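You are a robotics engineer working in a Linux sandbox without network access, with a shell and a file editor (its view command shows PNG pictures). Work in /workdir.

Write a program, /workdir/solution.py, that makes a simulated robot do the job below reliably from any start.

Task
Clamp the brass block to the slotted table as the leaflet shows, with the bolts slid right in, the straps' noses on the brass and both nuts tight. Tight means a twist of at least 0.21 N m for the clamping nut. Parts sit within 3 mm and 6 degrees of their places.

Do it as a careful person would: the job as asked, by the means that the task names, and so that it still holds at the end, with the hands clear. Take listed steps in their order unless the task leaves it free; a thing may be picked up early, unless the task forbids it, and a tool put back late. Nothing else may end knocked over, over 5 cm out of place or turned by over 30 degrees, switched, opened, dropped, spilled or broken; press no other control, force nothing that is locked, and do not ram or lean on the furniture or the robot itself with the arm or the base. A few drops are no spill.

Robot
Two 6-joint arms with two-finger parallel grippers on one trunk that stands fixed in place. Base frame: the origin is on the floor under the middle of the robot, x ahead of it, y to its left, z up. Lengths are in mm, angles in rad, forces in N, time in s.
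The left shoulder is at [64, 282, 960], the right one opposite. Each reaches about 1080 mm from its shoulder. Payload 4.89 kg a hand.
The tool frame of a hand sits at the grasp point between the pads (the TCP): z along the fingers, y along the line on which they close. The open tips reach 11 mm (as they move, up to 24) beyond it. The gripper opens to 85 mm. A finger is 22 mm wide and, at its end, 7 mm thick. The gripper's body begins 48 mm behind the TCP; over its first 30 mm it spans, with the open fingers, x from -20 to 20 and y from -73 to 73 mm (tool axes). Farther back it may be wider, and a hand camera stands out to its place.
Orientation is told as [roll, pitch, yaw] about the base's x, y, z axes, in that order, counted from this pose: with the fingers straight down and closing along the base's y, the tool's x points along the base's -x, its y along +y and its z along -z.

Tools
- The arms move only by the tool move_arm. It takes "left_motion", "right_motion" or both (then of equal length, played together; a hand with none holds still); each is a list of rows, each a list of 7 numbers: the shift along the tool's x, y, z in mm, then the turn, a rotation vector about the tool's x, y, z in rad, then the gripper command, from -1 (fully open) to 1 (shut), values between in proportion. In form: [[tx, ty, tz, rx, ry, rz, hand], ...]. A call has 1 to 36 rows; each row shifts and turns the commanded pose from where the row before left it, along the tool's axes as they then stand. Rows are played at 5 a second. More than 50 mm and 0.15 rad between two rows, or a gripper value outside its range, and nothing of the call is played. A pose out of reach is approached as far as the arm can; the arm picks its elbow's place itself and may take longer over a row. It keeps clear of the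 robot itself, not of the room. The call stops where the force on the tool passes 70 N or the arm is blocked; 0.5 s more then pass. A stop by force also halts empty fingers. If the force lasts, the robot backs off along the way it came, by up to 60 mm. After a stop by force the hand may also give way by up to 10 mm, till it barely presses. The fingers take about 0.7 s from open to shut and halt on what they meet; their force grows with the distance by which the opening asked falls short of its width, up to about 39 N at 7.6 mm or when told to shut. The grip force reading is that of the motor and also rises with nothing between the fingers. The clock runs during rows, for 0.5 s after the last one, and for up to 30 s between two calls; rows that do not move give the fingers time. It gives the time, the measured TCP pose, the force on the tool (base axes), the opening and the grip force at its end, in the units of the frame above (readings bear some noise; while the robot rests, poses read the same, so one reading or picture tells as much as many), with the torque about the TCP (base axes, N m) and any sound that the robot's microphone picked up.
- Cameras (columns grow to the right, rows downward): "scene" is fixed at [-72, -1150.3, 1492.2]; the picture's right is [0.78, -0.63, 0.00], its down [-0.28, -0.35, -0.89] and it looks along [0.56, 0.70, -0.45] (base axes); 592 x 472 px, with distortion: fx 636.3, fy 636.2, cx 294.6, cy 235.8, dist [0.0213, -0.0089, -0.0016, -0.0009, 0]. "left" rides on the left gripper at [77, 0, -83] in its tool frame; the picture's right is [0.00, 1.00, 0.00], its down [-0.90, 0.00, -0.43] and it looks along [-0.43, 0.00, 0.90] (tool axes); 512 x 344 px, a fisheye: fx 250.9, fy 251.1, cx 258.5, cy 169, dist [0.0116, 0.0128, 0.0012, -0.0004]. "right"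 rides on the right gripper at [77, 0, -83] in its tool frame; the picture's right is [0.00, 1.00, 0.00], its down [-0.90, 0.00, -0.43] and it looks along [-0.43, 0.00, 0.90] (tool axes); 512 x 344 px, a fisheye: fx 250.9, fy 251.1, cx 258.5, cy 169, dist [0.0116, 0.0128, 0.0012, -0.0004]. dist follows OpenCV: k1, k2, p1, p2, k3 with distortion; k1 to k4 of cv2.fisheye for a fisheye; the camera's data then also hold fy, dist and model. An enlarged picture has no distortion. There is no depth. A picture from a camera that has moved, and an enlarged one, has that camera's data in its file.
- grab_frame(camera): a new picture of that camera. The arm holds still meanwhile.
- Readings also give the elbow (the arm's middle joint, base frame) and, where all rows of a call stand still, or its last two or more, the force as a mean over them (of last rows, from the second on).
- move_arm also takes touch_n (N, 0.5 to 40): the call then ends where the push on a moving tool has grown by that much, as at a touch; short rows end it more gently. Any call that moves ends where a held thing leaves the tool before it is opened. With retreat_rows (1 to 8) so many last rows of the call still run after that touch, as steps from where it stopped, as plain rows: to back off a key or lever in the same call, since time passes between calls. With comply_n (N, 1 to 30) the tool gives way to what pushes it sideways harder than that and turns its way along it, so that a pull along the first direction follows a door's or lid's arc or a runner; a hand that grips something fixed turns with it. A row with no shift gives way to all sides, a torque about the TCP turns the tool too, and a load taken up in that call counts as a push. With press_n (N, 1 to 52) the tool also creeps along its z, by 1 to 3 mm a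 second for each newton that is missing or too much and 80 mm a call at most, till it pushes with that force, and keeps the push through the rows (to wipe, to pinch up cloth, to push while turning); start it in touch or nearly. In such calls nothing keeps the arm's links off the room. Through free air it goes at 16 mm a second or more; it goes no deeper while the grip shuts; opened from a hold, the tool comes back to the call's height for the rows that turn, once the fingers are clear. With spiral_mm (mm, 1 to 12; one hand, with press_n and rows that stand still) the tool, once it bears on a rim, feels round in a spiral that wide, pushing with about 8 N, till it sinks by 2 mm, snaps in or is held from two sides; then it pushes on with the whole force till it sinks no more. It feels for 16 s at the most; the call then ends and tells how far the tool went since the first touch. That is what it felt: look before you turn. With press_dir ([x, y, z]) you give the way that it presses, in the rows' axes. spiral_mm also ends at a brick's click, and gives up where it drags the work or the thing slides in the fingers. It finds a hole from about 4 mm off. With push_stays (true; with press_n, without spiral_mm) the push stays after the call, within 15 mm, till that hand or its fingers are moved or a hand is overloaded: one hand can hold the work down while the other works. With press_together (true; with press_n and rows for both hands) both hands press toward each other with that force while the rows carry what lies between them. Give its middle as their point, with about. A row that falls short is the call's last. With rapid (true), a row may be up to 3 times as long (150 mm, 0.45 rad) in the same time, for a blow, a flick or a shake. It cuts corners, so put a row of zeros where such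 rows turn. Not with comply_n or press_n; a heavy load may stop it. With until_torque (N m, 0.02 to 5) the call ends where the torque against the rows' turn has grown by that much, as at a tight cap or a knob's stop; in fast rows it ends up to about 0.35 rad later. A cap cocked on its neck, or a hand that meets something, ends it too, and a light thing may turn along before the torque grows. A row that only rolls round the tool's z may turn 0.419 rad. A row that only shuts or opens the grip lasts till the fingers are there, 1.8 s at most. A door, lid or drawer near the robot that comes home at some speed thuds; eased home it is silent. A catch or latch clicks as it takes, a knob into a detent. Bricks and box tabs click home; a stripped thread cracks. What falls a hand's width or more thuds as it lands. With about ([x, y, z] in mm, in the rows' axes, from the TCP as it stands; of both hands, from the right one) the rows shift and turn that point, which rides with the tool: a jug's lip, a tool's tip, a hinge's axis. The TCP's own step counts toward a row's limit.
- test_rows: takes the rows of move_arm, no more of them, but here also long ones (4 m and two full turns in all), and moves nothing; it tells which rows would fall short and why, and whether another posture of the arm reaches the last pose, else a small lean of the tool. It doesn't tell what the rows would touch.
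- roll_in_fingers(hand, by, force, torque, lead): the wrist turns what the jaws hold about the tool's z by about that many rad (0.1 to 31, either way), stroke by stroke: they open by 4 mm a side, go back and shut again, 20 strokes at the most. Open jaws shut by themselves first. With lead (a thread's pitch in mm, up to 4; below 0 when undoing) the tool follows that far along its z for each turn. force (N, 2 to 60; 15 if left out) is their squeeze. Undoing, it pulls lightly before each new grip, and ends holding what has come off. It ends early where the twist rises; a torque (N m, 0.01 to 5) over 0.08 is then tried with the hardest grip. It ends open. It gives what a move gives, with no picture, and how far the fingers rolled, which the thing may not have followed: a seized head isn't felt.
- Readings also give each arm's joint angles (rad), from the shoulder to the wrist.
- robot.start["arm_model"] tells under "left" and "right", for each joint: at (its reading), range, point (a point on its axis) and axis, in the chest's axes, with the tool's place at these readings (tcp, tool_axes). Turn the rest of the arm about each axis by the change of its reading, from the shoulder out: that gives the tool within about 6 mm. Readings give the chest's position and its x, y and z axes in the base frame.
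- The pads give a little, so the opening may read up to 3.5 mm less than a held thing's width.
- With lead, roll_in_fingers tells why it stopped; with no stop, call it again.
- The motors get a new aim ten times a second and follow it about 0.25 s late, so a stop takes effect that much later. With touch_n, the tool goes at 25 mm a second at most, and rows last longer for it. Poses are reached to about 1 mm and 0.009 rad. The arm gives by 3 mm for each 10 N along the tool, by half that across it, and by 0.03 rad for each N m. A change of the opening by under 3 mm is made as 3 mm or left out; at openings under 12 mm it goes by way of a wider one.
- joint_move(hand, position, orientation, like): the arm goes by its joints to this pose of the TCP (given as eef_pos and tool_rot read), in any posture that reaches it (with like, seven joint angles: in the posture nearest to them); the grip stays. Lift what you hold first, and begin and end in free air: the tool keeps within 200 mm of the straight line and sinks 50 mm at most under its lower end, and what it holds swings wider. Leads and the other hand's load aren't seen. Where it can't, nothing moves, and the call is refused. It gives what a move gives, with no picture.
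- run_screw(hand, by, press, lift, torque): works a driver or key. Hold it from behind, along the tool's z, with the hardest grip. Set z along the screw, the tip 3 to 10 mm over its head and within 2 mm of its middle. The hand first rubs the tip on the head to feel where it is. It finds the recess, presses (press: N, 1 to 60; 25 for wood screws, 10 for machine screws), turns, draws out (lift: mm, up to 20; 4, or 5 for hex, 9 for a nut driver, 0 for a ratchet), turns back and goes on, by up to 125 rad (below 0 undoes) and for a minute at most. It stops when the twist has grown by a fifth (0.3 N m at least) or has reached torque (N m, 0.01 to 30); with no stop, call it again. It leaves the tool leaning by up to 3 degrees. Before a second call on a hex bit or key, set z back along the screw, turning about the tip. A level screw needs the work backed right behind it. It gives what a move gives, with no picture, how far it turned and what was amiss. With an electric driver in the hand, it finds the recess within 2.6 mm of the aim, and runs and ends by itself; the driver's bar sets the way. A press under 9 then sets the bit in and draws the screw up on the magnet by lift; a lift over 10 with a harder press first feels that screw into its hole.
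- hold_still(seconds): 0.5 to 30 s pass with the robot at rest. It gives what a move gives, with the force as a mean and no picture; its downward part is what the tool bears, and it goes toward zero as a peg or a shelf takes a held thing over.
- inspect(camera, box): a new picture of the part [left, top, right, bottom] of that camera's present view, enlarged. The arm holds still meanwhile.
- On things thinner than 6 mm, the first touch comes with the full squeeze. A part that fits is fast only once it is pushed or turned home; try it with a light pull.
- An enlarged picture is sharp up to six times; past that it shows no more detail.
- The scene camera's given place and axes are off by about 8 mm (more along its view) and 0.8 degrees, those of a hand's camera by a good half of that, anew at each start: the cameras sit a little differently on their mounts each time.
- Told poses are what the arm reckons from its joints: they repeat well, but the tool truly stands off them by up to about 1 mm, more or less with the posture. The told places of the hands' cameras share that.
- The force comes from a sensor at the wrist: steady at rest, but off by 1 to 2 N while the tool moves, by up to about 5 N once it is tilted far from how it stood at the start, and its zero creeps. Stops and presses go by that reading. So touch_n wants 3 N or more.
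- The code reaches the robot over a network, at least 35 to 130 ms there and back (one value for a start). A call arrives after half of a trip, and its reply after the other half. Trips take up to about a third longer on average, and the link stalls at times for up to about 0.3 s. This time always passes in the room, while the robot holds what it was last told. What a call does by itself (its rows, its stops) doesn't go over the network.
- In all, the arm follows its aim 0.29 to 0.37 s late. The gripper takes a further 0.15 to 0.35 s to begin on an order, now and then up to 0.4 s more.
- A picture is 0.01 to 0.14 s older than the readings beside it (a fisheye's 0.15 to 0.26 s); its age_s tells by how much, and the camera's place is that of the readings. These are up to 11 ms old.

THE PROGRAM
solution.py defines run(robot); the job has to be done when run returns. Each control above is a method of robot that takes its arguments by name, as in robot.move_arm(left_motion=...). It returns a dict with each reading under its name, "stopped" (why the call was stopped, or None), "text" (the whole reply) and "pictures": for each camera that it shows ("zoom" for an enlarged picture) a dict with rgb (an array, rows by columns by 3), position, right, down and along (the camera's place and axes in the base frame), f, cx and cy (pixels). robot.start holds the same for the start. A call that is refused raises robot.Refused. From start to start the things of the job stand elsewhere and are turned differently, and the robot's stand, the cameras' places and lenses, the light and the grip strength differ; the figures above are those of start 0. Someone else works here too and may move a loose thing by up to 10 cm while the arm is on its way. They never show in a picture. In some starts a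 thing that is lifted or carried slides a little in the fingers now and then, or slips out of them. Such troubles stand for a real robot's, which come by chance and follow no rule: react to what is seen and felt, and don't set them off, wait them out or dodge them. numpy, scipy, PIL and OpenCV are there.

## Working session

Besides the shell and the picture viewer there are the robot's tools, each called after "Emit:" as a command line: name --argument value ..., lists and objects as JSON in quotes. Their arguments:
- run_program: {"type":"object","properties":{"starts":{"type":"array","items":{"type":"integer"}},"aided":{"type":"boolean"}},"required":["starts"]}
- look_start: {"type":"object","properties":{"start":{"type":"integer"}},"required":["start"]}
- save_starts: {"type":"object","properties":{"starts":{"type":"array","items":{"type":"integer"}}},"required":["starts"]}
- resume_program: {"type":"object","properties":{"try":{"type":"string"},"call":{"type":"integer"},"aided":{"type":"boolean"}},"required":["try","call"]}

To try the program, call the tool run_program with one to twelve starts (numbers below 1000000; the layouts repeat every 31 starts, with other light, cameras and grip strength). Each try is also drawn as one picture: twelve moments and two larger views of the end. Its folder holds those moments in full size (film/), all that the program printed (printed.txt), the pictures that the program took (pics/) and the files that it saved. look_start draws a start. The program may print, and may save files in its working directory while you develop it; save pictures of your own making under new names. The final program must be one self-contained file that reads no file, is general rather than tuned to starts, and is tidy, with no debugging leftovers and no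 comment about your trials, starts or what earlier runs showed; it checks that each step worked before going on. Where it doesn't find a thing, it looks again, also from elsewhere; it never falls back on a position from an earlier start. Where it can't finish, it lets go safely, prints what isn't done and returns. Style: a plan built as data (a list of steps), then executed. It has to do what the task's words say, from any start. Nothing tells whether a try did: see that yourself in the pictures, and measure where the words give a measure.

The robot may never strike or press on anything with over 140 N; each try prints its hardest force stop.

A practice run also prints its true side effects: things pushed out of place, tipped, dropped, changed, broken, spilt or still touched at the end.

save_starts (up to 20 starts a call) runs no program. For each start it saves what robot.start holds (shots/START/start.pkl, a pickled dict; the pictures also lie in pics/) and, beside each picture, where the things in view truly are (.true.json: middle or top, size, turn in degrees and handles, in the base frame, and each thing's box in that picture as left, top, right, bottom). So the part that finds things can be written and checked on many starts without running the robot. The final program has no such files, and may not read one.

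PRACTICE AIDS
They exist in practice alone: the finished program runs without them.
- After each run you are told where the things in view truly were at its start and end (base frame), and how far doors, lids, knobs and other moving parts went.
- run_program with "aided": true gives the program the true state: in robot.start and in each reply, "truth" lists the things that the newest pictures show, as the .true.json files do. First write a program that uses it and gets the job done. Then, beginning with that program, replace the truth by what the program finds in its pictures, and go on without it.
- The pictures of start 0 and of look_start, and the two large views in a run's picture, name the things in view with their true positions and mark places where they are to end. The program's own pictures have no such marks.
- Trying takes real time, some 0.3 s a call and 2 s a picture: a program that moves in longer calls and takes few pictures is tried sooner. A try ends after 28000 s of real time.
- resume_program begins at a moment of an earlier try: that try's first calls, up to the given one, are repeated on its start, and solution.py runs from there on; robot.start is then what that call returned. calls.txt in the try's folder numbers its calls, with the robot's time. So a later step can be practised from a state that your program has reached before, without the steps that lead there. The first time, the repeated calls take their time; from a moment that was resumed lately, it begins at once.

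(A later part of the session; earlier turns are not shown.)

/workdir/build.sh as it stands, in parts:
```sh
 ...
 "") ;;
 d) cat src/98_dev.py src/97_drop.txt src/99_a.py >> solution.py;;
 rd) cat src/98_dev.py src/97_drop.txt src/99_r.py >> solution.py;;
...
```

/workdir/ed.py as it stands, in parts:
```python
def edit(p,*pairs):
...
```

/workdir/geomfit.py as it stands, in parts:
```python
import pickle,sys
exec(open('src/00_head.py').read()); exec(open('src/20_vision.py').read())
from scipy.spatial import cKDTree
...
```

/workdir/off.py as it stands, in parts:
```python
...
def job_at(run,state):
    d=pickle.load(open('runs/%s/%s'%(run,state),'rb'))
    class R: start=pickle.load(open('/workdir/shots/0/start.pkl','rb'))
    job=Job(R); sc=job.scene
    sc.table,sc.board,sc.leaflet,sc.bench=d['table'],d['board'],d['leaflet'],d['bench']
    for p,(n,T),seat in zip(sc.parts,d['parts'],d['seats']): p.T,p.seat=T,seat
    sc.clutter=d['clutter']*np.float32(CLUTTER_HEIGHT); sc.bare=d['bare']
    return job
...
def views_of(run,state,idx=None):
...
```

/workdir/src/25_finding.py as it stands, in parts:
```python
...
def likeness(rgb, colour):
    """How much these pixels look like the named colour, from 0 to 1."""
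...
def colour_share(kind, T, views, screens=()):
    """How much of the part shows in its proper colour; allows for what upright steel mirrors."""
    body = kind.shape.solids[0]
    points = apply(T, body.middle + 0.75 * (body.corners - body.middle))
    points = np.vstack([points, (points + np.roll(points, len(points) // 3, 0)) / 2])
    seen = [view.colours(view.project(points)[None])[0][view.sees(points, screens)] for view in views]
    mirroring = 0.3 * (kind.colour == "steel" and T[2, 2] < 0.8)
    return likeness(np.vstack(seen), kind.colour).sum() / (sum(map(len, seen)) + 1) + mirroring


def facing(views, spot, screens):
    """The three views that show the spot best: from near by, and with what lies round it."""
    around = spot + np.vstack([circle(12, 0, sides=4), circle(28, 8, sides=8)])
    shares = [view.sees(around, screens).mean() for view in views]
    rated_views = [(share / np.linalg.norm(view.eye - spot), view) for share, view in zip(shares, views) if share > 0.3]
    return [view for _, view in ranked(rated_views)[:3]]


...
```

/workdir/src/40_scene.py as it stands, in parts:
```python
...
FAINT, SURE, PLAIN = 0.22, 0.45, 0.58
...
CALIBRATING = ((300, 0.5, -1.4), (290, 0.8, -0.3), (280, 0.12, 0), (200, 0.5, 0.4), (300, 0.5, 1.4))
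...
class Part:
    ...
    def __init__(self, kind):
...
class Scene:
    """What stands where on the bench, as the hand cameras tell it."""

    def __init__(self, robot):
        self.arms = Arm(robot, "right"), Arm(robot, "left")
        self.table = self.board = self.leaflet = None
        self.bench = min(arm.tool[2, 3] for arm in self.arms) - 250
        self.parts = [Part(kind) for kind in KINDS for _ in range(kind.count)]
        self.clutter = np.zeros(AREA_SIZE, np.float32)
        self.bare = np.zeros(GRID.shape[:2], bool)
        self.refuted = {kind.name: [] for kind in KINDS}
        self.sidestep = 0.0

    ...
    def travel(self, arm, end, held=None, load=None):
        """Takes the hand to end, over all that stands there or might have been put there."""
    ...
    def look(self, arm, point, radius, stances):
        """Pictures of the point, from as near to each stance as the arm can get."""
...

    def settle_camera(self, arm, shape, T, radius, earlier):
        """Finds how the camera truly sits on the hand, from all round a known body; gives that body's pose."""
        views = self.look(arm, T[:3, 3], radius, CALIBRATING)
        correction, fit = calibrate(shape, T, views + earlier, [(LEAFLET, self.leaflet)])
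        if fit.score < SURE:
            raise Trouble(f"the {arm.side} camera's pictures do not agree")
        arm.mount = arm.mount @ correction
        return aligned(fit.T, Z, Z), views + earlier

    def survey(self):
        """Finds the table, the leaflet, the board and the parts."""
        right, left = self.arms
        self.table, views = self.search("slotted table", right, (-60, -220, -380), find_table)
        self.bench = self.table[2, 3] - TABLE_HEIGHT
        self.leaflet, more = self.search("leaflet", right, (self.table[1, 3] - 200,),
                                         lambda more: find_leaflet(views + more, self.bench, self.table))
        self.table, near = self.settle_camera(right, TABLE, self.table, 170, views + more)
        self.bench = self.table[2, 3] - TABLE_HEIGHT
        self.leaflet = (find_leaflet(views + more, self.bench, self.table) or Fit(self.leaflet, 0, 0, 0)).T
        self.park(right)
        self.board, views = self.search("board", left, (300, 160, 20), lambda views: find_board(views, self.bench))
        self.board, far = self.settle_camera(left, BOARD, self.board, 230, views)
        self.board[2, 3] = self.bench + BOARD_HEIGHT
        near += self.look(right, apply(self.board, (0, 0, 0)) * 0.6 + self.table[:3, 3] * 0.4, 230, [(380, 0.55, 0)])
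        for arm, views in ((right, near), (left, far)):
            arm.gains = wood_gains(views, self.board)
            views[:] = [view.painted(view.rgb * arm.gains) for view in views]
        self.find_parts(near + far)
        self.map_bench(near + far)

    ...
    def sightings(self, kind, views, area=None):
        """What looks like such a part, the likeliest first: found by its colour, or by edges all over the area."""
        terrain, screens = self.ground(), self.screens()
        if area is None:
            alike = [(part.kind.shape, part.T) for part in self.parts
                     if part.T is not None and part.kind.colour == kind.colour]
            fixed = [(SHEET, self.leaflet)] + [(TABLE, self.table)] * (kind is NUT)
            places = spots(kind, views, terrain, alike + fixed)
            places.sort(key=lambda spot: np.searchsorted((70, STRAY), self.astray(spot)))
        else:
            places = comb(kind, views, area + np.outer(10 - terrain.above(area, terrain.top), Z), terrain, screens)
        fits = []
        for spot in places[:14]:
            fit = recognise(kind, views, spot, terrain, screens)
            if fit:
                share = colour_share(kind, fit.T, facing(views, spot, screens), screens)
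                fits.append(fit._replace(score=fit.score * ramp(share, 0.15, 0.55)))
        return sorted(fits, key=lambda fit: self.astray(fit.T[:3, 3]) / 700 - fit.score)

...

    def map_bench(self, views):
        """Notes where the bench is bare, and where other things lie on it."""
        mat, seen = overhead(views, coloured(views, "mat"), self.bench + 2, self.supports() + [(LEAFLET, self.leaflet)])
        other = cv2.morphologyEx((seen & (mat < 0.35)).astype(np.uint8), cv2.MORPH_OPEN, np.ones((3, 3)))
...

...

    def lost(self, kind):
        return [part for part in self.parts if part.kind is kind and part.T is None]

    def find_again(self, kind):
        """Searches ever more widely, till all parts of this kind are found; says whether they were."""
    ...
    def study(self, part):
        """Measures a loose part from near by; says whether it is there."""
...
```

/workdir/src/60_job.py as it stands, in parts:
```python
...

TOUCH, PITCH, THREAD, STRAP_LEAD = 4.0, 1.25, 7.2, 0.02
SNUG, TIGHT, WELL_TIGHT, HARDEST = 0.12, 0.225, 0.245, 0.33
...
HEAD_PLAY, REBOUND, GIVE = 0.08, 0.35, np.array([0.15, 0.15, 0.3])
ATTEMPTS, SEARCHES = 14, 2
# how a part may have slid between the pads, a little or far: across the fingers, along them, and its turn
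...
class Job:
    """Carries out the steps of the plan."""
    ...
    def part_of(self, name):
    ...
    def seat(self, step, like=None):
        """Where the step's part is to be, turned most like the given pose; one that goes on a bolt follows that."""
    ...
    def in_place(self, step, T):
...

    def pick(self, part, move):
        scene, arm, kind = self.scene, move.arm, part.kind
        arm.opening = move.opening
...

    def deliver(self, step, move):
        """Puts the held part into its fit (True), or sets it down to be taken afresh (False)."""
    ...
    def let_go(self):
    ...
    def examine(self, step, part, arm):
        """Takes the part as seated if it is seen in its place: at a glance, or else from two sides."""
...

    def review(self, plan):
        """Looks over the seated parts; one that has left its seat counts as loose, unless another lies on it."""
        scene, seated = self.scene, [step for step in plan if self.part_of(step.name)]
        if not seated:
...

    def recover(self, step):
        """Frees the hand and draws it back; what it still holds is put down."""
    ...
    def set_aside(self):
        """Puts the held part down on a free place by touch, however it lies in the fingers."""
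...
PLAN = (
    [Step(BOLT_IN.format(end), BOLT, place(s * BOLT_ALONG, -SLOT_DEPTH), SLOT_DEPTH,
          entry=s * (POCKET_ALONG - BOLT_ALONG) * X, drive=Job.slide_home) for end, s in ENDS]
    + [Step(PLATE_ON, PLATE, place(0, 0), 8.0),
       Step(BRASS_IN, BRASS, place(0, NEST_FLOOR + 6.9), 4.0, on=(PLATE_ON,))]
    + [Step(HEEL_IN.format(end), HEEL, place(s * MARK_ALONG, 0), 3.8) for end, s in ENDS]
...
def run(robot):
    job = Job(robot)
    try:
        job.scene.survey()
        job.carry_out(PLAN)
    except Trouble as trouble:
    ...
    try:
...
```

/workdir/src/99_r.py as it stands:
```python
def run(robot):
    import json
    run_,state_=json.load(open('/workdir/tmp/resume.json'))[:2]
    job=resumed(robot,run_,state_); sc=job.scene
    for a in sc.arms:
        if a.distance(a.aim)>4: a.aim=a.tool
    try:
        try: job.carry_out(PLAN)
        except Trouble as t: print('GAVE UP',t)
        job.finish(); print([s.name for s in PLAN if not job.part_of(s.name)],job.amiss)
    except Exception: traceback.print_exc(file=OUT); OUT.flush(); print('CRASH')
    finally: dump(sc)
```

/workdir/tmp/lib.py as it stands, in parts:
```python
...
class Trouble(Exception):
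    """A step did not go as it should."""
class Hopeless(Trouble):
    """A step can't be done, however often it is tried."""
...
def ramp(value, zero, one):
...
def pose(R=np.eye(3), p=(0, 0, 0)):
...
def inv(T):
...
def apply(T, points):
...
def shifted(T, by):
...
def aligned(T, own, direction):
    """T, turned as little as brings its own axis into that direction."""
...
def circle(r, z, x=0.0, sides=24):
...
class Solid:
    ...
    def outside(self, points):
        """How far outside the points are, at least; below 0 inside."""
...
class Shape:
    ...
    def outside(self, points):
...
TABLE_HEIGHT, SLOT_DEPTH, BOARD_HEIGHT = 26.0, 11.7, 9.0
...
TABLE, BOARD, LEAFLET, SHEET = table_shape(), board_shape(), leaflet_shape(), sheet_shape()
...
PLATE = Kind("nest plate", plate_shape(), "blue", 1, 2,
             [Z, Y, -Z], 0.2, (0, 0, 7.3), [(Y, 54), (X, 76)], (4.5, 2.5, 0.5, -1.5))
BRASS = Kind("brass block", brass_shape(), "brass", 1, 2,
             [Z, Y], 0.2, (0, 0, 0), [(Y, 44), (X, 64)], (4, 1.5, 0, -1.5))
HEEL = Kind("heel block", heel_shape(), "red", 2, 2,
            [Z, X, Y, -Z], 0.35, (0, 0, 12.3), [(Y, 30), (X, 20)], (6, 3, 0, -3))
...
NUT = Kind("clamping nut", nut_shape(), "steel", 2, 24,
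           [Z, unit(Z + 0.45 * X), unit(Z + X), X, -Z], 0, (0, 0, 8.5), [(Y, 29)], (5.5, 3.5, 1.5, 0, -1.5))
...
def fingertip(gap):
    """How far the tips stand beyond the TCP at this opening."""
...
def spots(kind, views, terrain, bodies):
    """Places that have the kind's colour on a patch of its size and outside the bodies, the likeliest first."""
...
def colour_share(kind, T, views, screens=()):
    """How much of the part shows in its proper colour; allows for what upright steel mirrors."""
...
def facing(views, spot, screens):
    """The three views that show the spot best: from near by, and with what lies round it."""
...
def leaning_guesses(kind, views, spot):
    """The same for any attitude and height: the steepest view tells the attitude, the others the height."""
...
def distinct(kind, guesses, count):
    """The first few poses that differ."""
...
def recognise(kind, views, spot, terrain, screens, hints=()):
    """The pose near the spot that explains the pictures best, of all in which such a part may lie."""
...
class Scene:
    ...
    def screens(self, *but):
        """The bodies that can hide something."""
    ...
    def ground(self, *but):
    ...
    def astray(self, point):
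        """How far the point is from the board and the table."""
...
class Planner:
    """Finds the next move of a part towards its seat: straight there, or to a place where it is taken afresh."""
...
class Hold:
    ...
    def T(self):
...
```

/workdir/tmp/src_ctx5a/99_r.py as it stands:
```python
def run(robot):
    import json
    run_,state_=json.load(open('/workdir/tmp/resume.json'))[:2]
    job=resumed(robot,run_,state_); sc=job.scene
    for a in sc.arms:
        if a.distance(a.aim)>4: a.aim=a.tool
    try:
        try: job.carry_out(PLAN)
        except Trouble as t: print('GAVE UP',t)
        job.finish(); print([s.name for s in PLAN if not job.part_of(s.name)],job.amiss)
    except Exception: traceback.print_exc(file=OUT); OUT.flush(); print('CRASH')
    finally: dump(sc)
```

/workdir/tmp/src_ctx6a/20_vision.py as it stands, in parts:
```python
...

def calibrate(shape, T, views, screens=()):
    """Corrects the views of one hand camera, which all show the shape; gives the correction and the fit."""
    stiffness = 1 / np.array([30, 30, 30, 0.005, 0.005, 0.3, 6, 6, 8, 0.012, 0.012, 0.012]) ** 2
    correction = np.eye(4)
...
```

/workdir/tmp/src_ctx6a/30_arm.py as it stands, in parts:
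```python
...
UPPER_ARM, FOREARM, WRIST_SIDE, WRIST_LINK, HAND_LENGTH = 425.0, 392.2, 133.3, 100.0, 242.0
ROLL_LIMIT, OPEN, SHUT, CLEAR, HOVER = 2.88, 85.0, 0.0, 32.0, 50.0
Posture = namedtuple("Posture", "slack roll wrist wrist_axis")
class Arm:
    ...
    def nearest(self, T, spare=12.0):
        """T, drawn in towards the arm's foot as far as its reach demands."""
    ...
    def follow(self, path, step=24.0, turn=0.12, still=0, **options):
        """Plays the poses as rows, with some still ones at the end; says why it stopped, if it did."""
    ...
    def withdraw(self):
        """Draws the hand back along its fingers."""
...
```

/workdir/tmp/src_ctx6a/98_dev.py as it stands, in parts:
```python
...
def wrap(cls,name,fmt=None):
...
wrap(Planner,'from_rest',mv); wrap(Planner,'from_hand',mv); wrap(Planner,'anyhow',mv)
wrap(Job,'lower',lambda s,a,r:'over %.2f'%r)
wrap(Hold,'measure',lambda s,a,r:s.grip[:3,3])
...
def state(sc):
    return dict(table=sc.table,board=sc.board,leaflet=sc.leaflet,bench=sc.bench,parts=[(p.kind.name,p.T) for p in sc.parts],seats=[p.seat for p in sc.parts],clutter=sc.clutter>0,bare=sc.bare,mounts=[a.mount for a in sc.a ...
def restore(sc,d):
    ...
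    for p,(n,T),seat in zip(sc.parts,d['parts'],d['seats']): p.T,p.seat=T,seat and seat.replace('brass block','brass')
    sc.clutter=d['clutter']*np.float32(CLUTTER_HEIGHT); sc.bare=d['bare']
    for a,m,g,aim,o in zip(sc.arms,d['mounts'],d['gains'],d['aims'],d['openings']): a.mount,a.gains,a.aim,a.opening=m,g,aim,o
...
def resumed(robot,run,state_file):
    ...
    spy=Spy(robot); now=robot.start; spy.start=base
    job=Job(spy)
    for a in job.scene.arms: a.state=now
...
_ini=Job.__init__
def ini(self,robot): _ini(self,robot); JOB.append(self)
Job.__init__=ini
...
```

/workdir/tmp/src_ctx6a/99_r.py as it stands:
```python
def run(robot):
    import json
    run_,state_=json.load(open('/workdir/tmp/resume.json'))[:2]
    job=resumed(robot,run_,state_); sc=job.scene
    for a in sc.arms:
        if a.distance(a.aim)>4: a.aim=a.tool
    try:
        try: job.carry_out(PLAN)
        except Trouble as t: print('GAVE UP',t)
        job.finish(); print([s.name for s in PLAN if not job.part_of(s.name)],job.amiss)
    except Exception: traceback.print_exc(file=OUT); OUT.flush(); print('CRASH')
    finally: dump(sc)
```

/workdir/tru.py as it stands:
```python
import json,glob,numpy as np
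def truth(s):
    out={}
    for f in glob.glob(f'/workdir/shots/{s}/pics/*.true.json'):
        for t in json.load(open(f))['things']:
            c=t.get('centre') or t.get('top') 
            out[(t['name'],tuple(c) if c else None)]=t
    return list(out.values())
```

```bash
cd /workdir; cat > t17.py <<'E'
from off import *
import lib
run='036_start34'; st='state195.pkl'
job=job_at(run,st); sc=job.scene
for idx in ([47,48,49],list(range(67,73)),list(range(57,63))):
    vs=views_of(run,st,idx)
    ter,scr=sc.ground(),sc.screens()
    sp=spots(PLATE,vs,ter,[(SHEET,sc.leaflet)])
    for s in sp[:3]:
        f=recognise(PLATE,vs,s,ter,scr); 
        if not f: print(s,None); continue
        print(s,'astray %.0f'%sc.astray(s),'%.2f'%f.score,f.T[2,:3],'share %.2f'%colour_share(PLATE,f.T,facing(vs,s,scr),scr))
        if sc.astray(s)<10:
            t=time.process_time(); f=recognise(PLATE,vs,s,ter,scr,distinct(PLATE,leaning_guesses(PLATE,facing(vs,s,scr),s),12)); print('  lean %.2f'%f.score,f.T[2,:3],f.T[:3,3],time.process_time()-t)
E
python3 t17.py
```

```text
[ 924.   -184.    814.46] astray 0 0.19 [-0.06  0.02 -1.  ] share 0.78
  lean 0.32 [ 0.52 -0.09 -0.85] [ 912.53 -184.48  837.95] 5.1923821750000005
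[ 922.   -182.    814.46] astray 0 0.37 [-0.18 -0.03 -0.98] share 0.88
  lean 0.28 [0.52 0.17 0.83] [ 912.95 -179.55  821.92] 5.201758221999999
[ 924.   -192.    814.46] astray 0 0.28 [-0.28  0.07 -0.96] share 0.95
  lean 0.66 [ 0.53 -0.02  0.84] [ 915.04 -179.01  825.76] 4.7647310260000015
```

```bash
cd /workdir; python3 - <<'E'
from ed import edit
edit('20_vision.py',
('''def calibrate(shape, T, views, screens=()):
    """Corrects the views of one hand camera, which all show the shape; gives the correction and the fit."""
    stiffness = 1 / np.array([30, 30, 30, 0.005,''','''def calibrate(shape, T, views, screens, doubt):
    """Corrects the views of one hand camera, which all show the shape at T's height give or take doubt;
    gives the correction and the fit."""
    stiffness = 1 / np.array([30, 30, doubt, 0.005,'''))
edit('40_scene.py',
(('''    def settle_camera(''','''    def survey('''),'''    def settle_camera(self, arm, shape, T, radius, earlier, height):
        """Finds how the camera truly sits on the hand, from all round a known body; gives that body's pose.
        height tells how high it is, given about where it is."""
        views = self.look(arm, T[:3, 3], radius, CALIBRATING) + earlier
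        rough, fit = calibrate(shape, T, views, [(LEAFLET, self.leaflet)], 30.0)
        if fit.score < SURE:
            raise Trouble(f"the {arm.side} camera's pictures do not agree")
        T = aligned(fit.T, Z, Z)
        fine, fit = calibrate(shape, shifted(T, (height(T) - T[2, 3]) * Z), views, [(LEAFLET, self.leaflet)], 1e-3)
        arm.mount = arm.mount @ rough @ fine
        return aligned(fit.T, Z, Z), views

    def feel_table(self, T):
        """The height of the table's top as the fingertips feel it, on the side towards the robot."""
        arm = self.arms[0]
        arm.opening = 17.0
        spot = min(apply(T, [(0, -30, 0), (0, 30, 0)]), key=lambda spot: np.linalg.norm(spot - arm.base))
        tool = arm.nearest(pose(arm.home[:3, :3], spot + fingertip(arm.opening) * Z))
        self.travel(arm, arm.nearest(shifted(tool, HOVER * Z)))
        arm.follow([shifted(tool, 10 * Z), shifted(tool, -6 * Z)], step=2, touch_n=TOUCH)
        felt = arm.tool[2, 3] - fingertip(arm.gap)
        arm.withdraw()
        return felt if abs(felt - T[2, 3]) < 4.5 else T[2, 3]

'''),
('''self.settle_camera(right, TABLE, self.table, 170, views + more)''','''self.settle_camera(right, TABLE, self.table, 170, views + more, self.feel_table)'''),
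('''        self.board, far = self.settle_camera(left, BOARD, self.board, 230, views)
        self.board[2, 3] = self.bench + BOARD_HEIGHT
''','''        self.board, far = self.settle_camera(left, BOARD, self.board, 230, views, lambda _: self.bench + BOARD_HEIGHT)
'''),
('''                fits.append(fit._replace(score=fit.score * ramp(share, 0.15, 0.55)))
''','''                telling = share > 0.7 and self.astray(spot) < 5 and kind in (PLATE, HEEL, BRASS)
                fits.append(fit._replace(score=max(fit.score * ramp(share, 0.15, 0.55), telling * 1.1 * FAINT)))
'''),
('''    def map_bench(self, views):''','''    def on_table(self, part):
        return (TABLE.solids[0].outside(apply(inv(self.table) @ part.T, part.kind.shape.corners) * (1, 1, 0)
                                        - 20 * Z) < -3).any()

    def map_bench(self, views):'''),
('''    def lost(self, kind):''','''    def loose(self):
        return [part for part in self.parts if part.seat is None and part.T is not None]

    def lost(self, kind):'''))
edit('30_arm.py',('''ROLL_LIMIT, OPEN, SHUT, CLEAR, HOVER = 2.88, 85.0, 0.0, 32.0, 50.0''','''ROLL_LIMIT, OPEN, SHUT, CLEAR, HOVER, TOUCH = 2.88, 85.0, 0.0, 32.0, 50.0, 4.0'''))
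edit('60_job.py',('''TOUCH, PITCH, THREAD, STRAP_LEAD = 4.0, 1.25, 7.2, 0.02''','''PITCH, THREAD, STRAP_LEAD = 1.25, 7.2, 0.02'''))
E
grep -n "def carry_out" -A62 src/60_job.py | head -5
```

```text
181:    def carry_out(self, plan):
182-        """Works at the first step that isn't done, till all are seen to be done."""
183-        attempts = Counter()
184-        while True:
185-            step = next((step for step in plan if not self.part_of(step.name)), None)
```

```bash
cd /workdir; python3 - <<'E'
from ed import edit
edit('25_finding.py',('circle(28, 8, sides=8)','circle(28, 11, sides=8)'),
('''    return likeness(np.vstack(seen), kind.colour).sum() / (sum(map(len, seen)) + 1) + mirroring''',
 '''    return (likeness(np.vstack(seen), kind.colour).sum() + 1) / (sum(map(len, seen)) + 2) + mirroring'''))
edit('40_scene.py',(('''    def on_table(''','''    def map_bench('''),'''    def on_table(self, part):
        x, y, _ = np.abs(apply(inv(self.table) @ part.T, part.kind.shape.corners)).T
        return ((x < TABLE.corners[:, 0].max() - 3) & (y < TABLE.corners[:, 1].max() - 3)).any()

'''))
edit('60_job.py',
('ATTEMPTS, SEARCHES = 14, 2','ATTEMPTS, SEARCHES = 20, 2'),
('''    def __init__(self, robot):
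        self.scene, self.hold, self.amiss, self.fruitless = Scene(robot), None, [], Counter()
''','''    def __init__(self, robot, plan):
        self.scene, self.plan = Scene(robot), plan
        self.hold, self.amiss, self.fruitless = None, [], Counter()
'''),
(('''    def carry_out(''','''    def pick('''),'''    def undone(self):
        return [step for step in self.plan if not self.part_of(step.name)]

    def carry_out(self):
        """Works at the first step that isn't done, till all are seen to be done.
        After trouble with a part in hand, that part is found first, and then what it may have upset."""
        attempts, mishandled = Counter(), None
        while self.undone():
            step = self.undone()[0]
            attempts[step.name] += 1
            if attempts[step.name] > ATTEMPTS:
                raise Hopeless(f"no attempt to {step.name} has worked")
            try:
                self.find_lost(step, mishandled or step.kind)
                if not mishandled:
                    self.advance(step)
                if mishandled or not self.undone():
                    self.review()
                mishandled = None
            except Hopeless:
                raise
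            except Trouble as trouble:
                print(f"Trying again to {step.name}: {trouble}.")
                mishandled = self.hold.part.kind if self.hold else mishandled
                self.recover(step)

    def find_lost(self, step, kind):
        if self.scene.lost(kind) and self.fruitless[step.name] < SEARCHES and not self.scene.find_again(kind):
            self.fruitless[step.name] += 1

    def advance(self, step):
        """Moves one part: into the step's seat, to where it can be taken better, or out of the way."""
        scene, candidates = self.scene, self.candidates(step)
        others = [part for part in scene.loose() if part.kind is not step.kind
                  and not any(self.caught(own, part.T) for own in self.plan if own.kind is part.kind)]
        if any(self.clear_away(step, part) for part in others if scene.on_table(part)):
            return
        if any(self.fit(step, part) for part in candidates):
            return
        beside = [other for other in others for part in candidates
                  if np.linalg.norm(other.middle - part.middle) < other.kind.shape.radius + part.kind.shape.radius + 15]
        if not any(self.clear_away(step, part) for part in beside):
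            raise Trouble(f"no {step.kind.name} can be gripped where it lies")

    def candidates(self, step):
        """The loose parts of the step's kind, the nearest to the seat first."""
        loose = [part for part in self.scene.loose() if part.kind is step.kind]
        if not loose:
            failure = Trouble if self.fruitless[step.name] < SEARCHES else Hopeless
            raise failure(f"no {step.kind.name} is to be seen")
        return sorted(loose, key=lambda part: np.linalg.norm(part.middle - self.seat(step)[:3, 3]))

    def confirm(self, part):
        if not self.scene.study(part):
            raise Trouble(f"the {part.kind.name} is not where it was")

    def choose(self, step, part, *ways):
        """The part's next move; low clutter is left to the touch of the fingers if need be."""
        planners = [Planner(self.scene, part, step, self.seat(step), clutter) for clutter in (True, False)]
        return next(filter(None, (way(planner) for way in ways for planner in planners)), None)

    def clear_away(self, step, part):
        """Sets aside a part that is in the way of the step, if it can be gripped; says whether it could."""
        self.confirm(part)
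        move = self.choose(step, part, Planner.anyhow)
        if move:
            self.pick(part, move)
            self.set_aside()
        return move is not None

    def fit(self, step, part):
        """Takes the part one move nearer to its seat, if it can be gripped; says whether it could."""
        self.confirm(part)
        if step.kind is not NUT and self.in_place(step, part.T):
            part.seat = step.name
            return True
        move = self.choose(step, part, Planner.from_rest, Planner.anyhow)
        if move is None:
            return False
        caught = self.caught(step, part.T)
        self.pick(part, move)
        if not caught and move.end is None:
            self.set_aside()
        elif caught or self.deliver(step, move):
            if step.drive:
                step.drive(self, step, self.seat(step, self.hold.T))
            self.let_go()
            self.examine(step, part, move.arm)
        return True

'''),
('''    def review(self, plan):''','''    def review(self):'''),
('''[step for step in plan if self.part_of(step.name)]''','''[step for step in self.plan if self.part_of(step.name)]'''),
('''    job = Job(robot)
''','''    job = Job(robot, PLAN)
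'''),
('job.carry_out(PLAN)','job.carry_out()'))
edit('98_dev.py',('job=Job(spy)','job=Job(spy,PLAN)'),('def ini(self,robot): _ini(self,robot);','def ini(self,robot,plan): _ini(self,robot,plan);'),
("seats=[p.seat for p in sc.parts],","seats=[p.seat for p in sc.parts],traces=[p.traces for p in sc.parts],"),
("    sc.clutter=d['clutter']","    for p,t in zip(sc.parts,d.get('traces',[])): p.traces=t\n    sc.clutter=d['clutter']"),
("wrap(Job,'lower'","wrap(Scene,'feel_table',lambda s,a,r:'%.2f seen %.2f'%(r,a[0][2,3])); wrap(Job,'clear_away',lambda s,a,r:(a[1].kind.name,r))\nwrap(Job,'lower'"))
edit('99_r.py',('job.carry_out(PLAN)','job.carry_out()'))
E
sed -i 's/job=Job(R)/job=Job(R,PLAN)/' off.py; ./build.sh d; python3 t12.py 032_start36 033_start48 2>&1 | tail -8
```

```text
2253 solution.py
032_start36 37s ne 0.79|0.00  he 0.74|0.58  br 0.74|0.32  st 0.79 0.78|0.33  cl 0.78 0.64|0.34  sl 0.66 0.52|0.22
033_start48 37s ne 0.78|0.00  he 0.79 0.77|0.28  br 0.80|0.29  st 0.83 0.80|0.33  cl 0.82|0.68  sl 0.69 0.64|0.24
```

```bash
cd /workdir; ls; wc -l src/*; cat build.sh
```

```text
__pycache__
base.py
build.sh
ck.py
dv.sh
ed.py
geomfit.py
gf2.py
mont.py
off.py
pics
runs
shots
solution.py
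src
start0
t1.py
t10.py
t11.py
t12.py
t13.py
t14.py
t15.py
t16.py
t17.py
t18.py
t19.py
t2.py
t3.py
t4.py
t5.py
t6.py
t7.py
t8.py
t9.py
tl.py
tmp
tru.py
vw.py
   212 src/00_head.py
   136 src/10_shapes.py
   223 src/20_vision.py
   256 src/25_finding.py
   248 src/30_arm.py
   366 src/40_scene.py
   163 src/50_planning.py
   504 src/60_job.py
    28 src/97_drop.txt
   113 src/98_dev.py
     4 src/99_a.py
    27 src/99_n.py
    12 src/99_r.py
    22 src/99_s2.py
    15 src/99_survey.py
    28 src/99_t.py
  2357 total
#!/bin/bash
cd /workdir
cat src/[0-8]*.py > solution.py
case "$1" in
 "") ;;
 d) cat src/98_dev.py src/97_drop.txt src/99_a.py >> solution.py;;
 rd) cat src/98_dev.py src/97_drop.txt src/99_r.py >> solution.py;;
 *) cat src/98_dev.py src/99_$1.py >> solution.py;;
esac
python3 -m py_compile solution.py && wc -l solution.py
```

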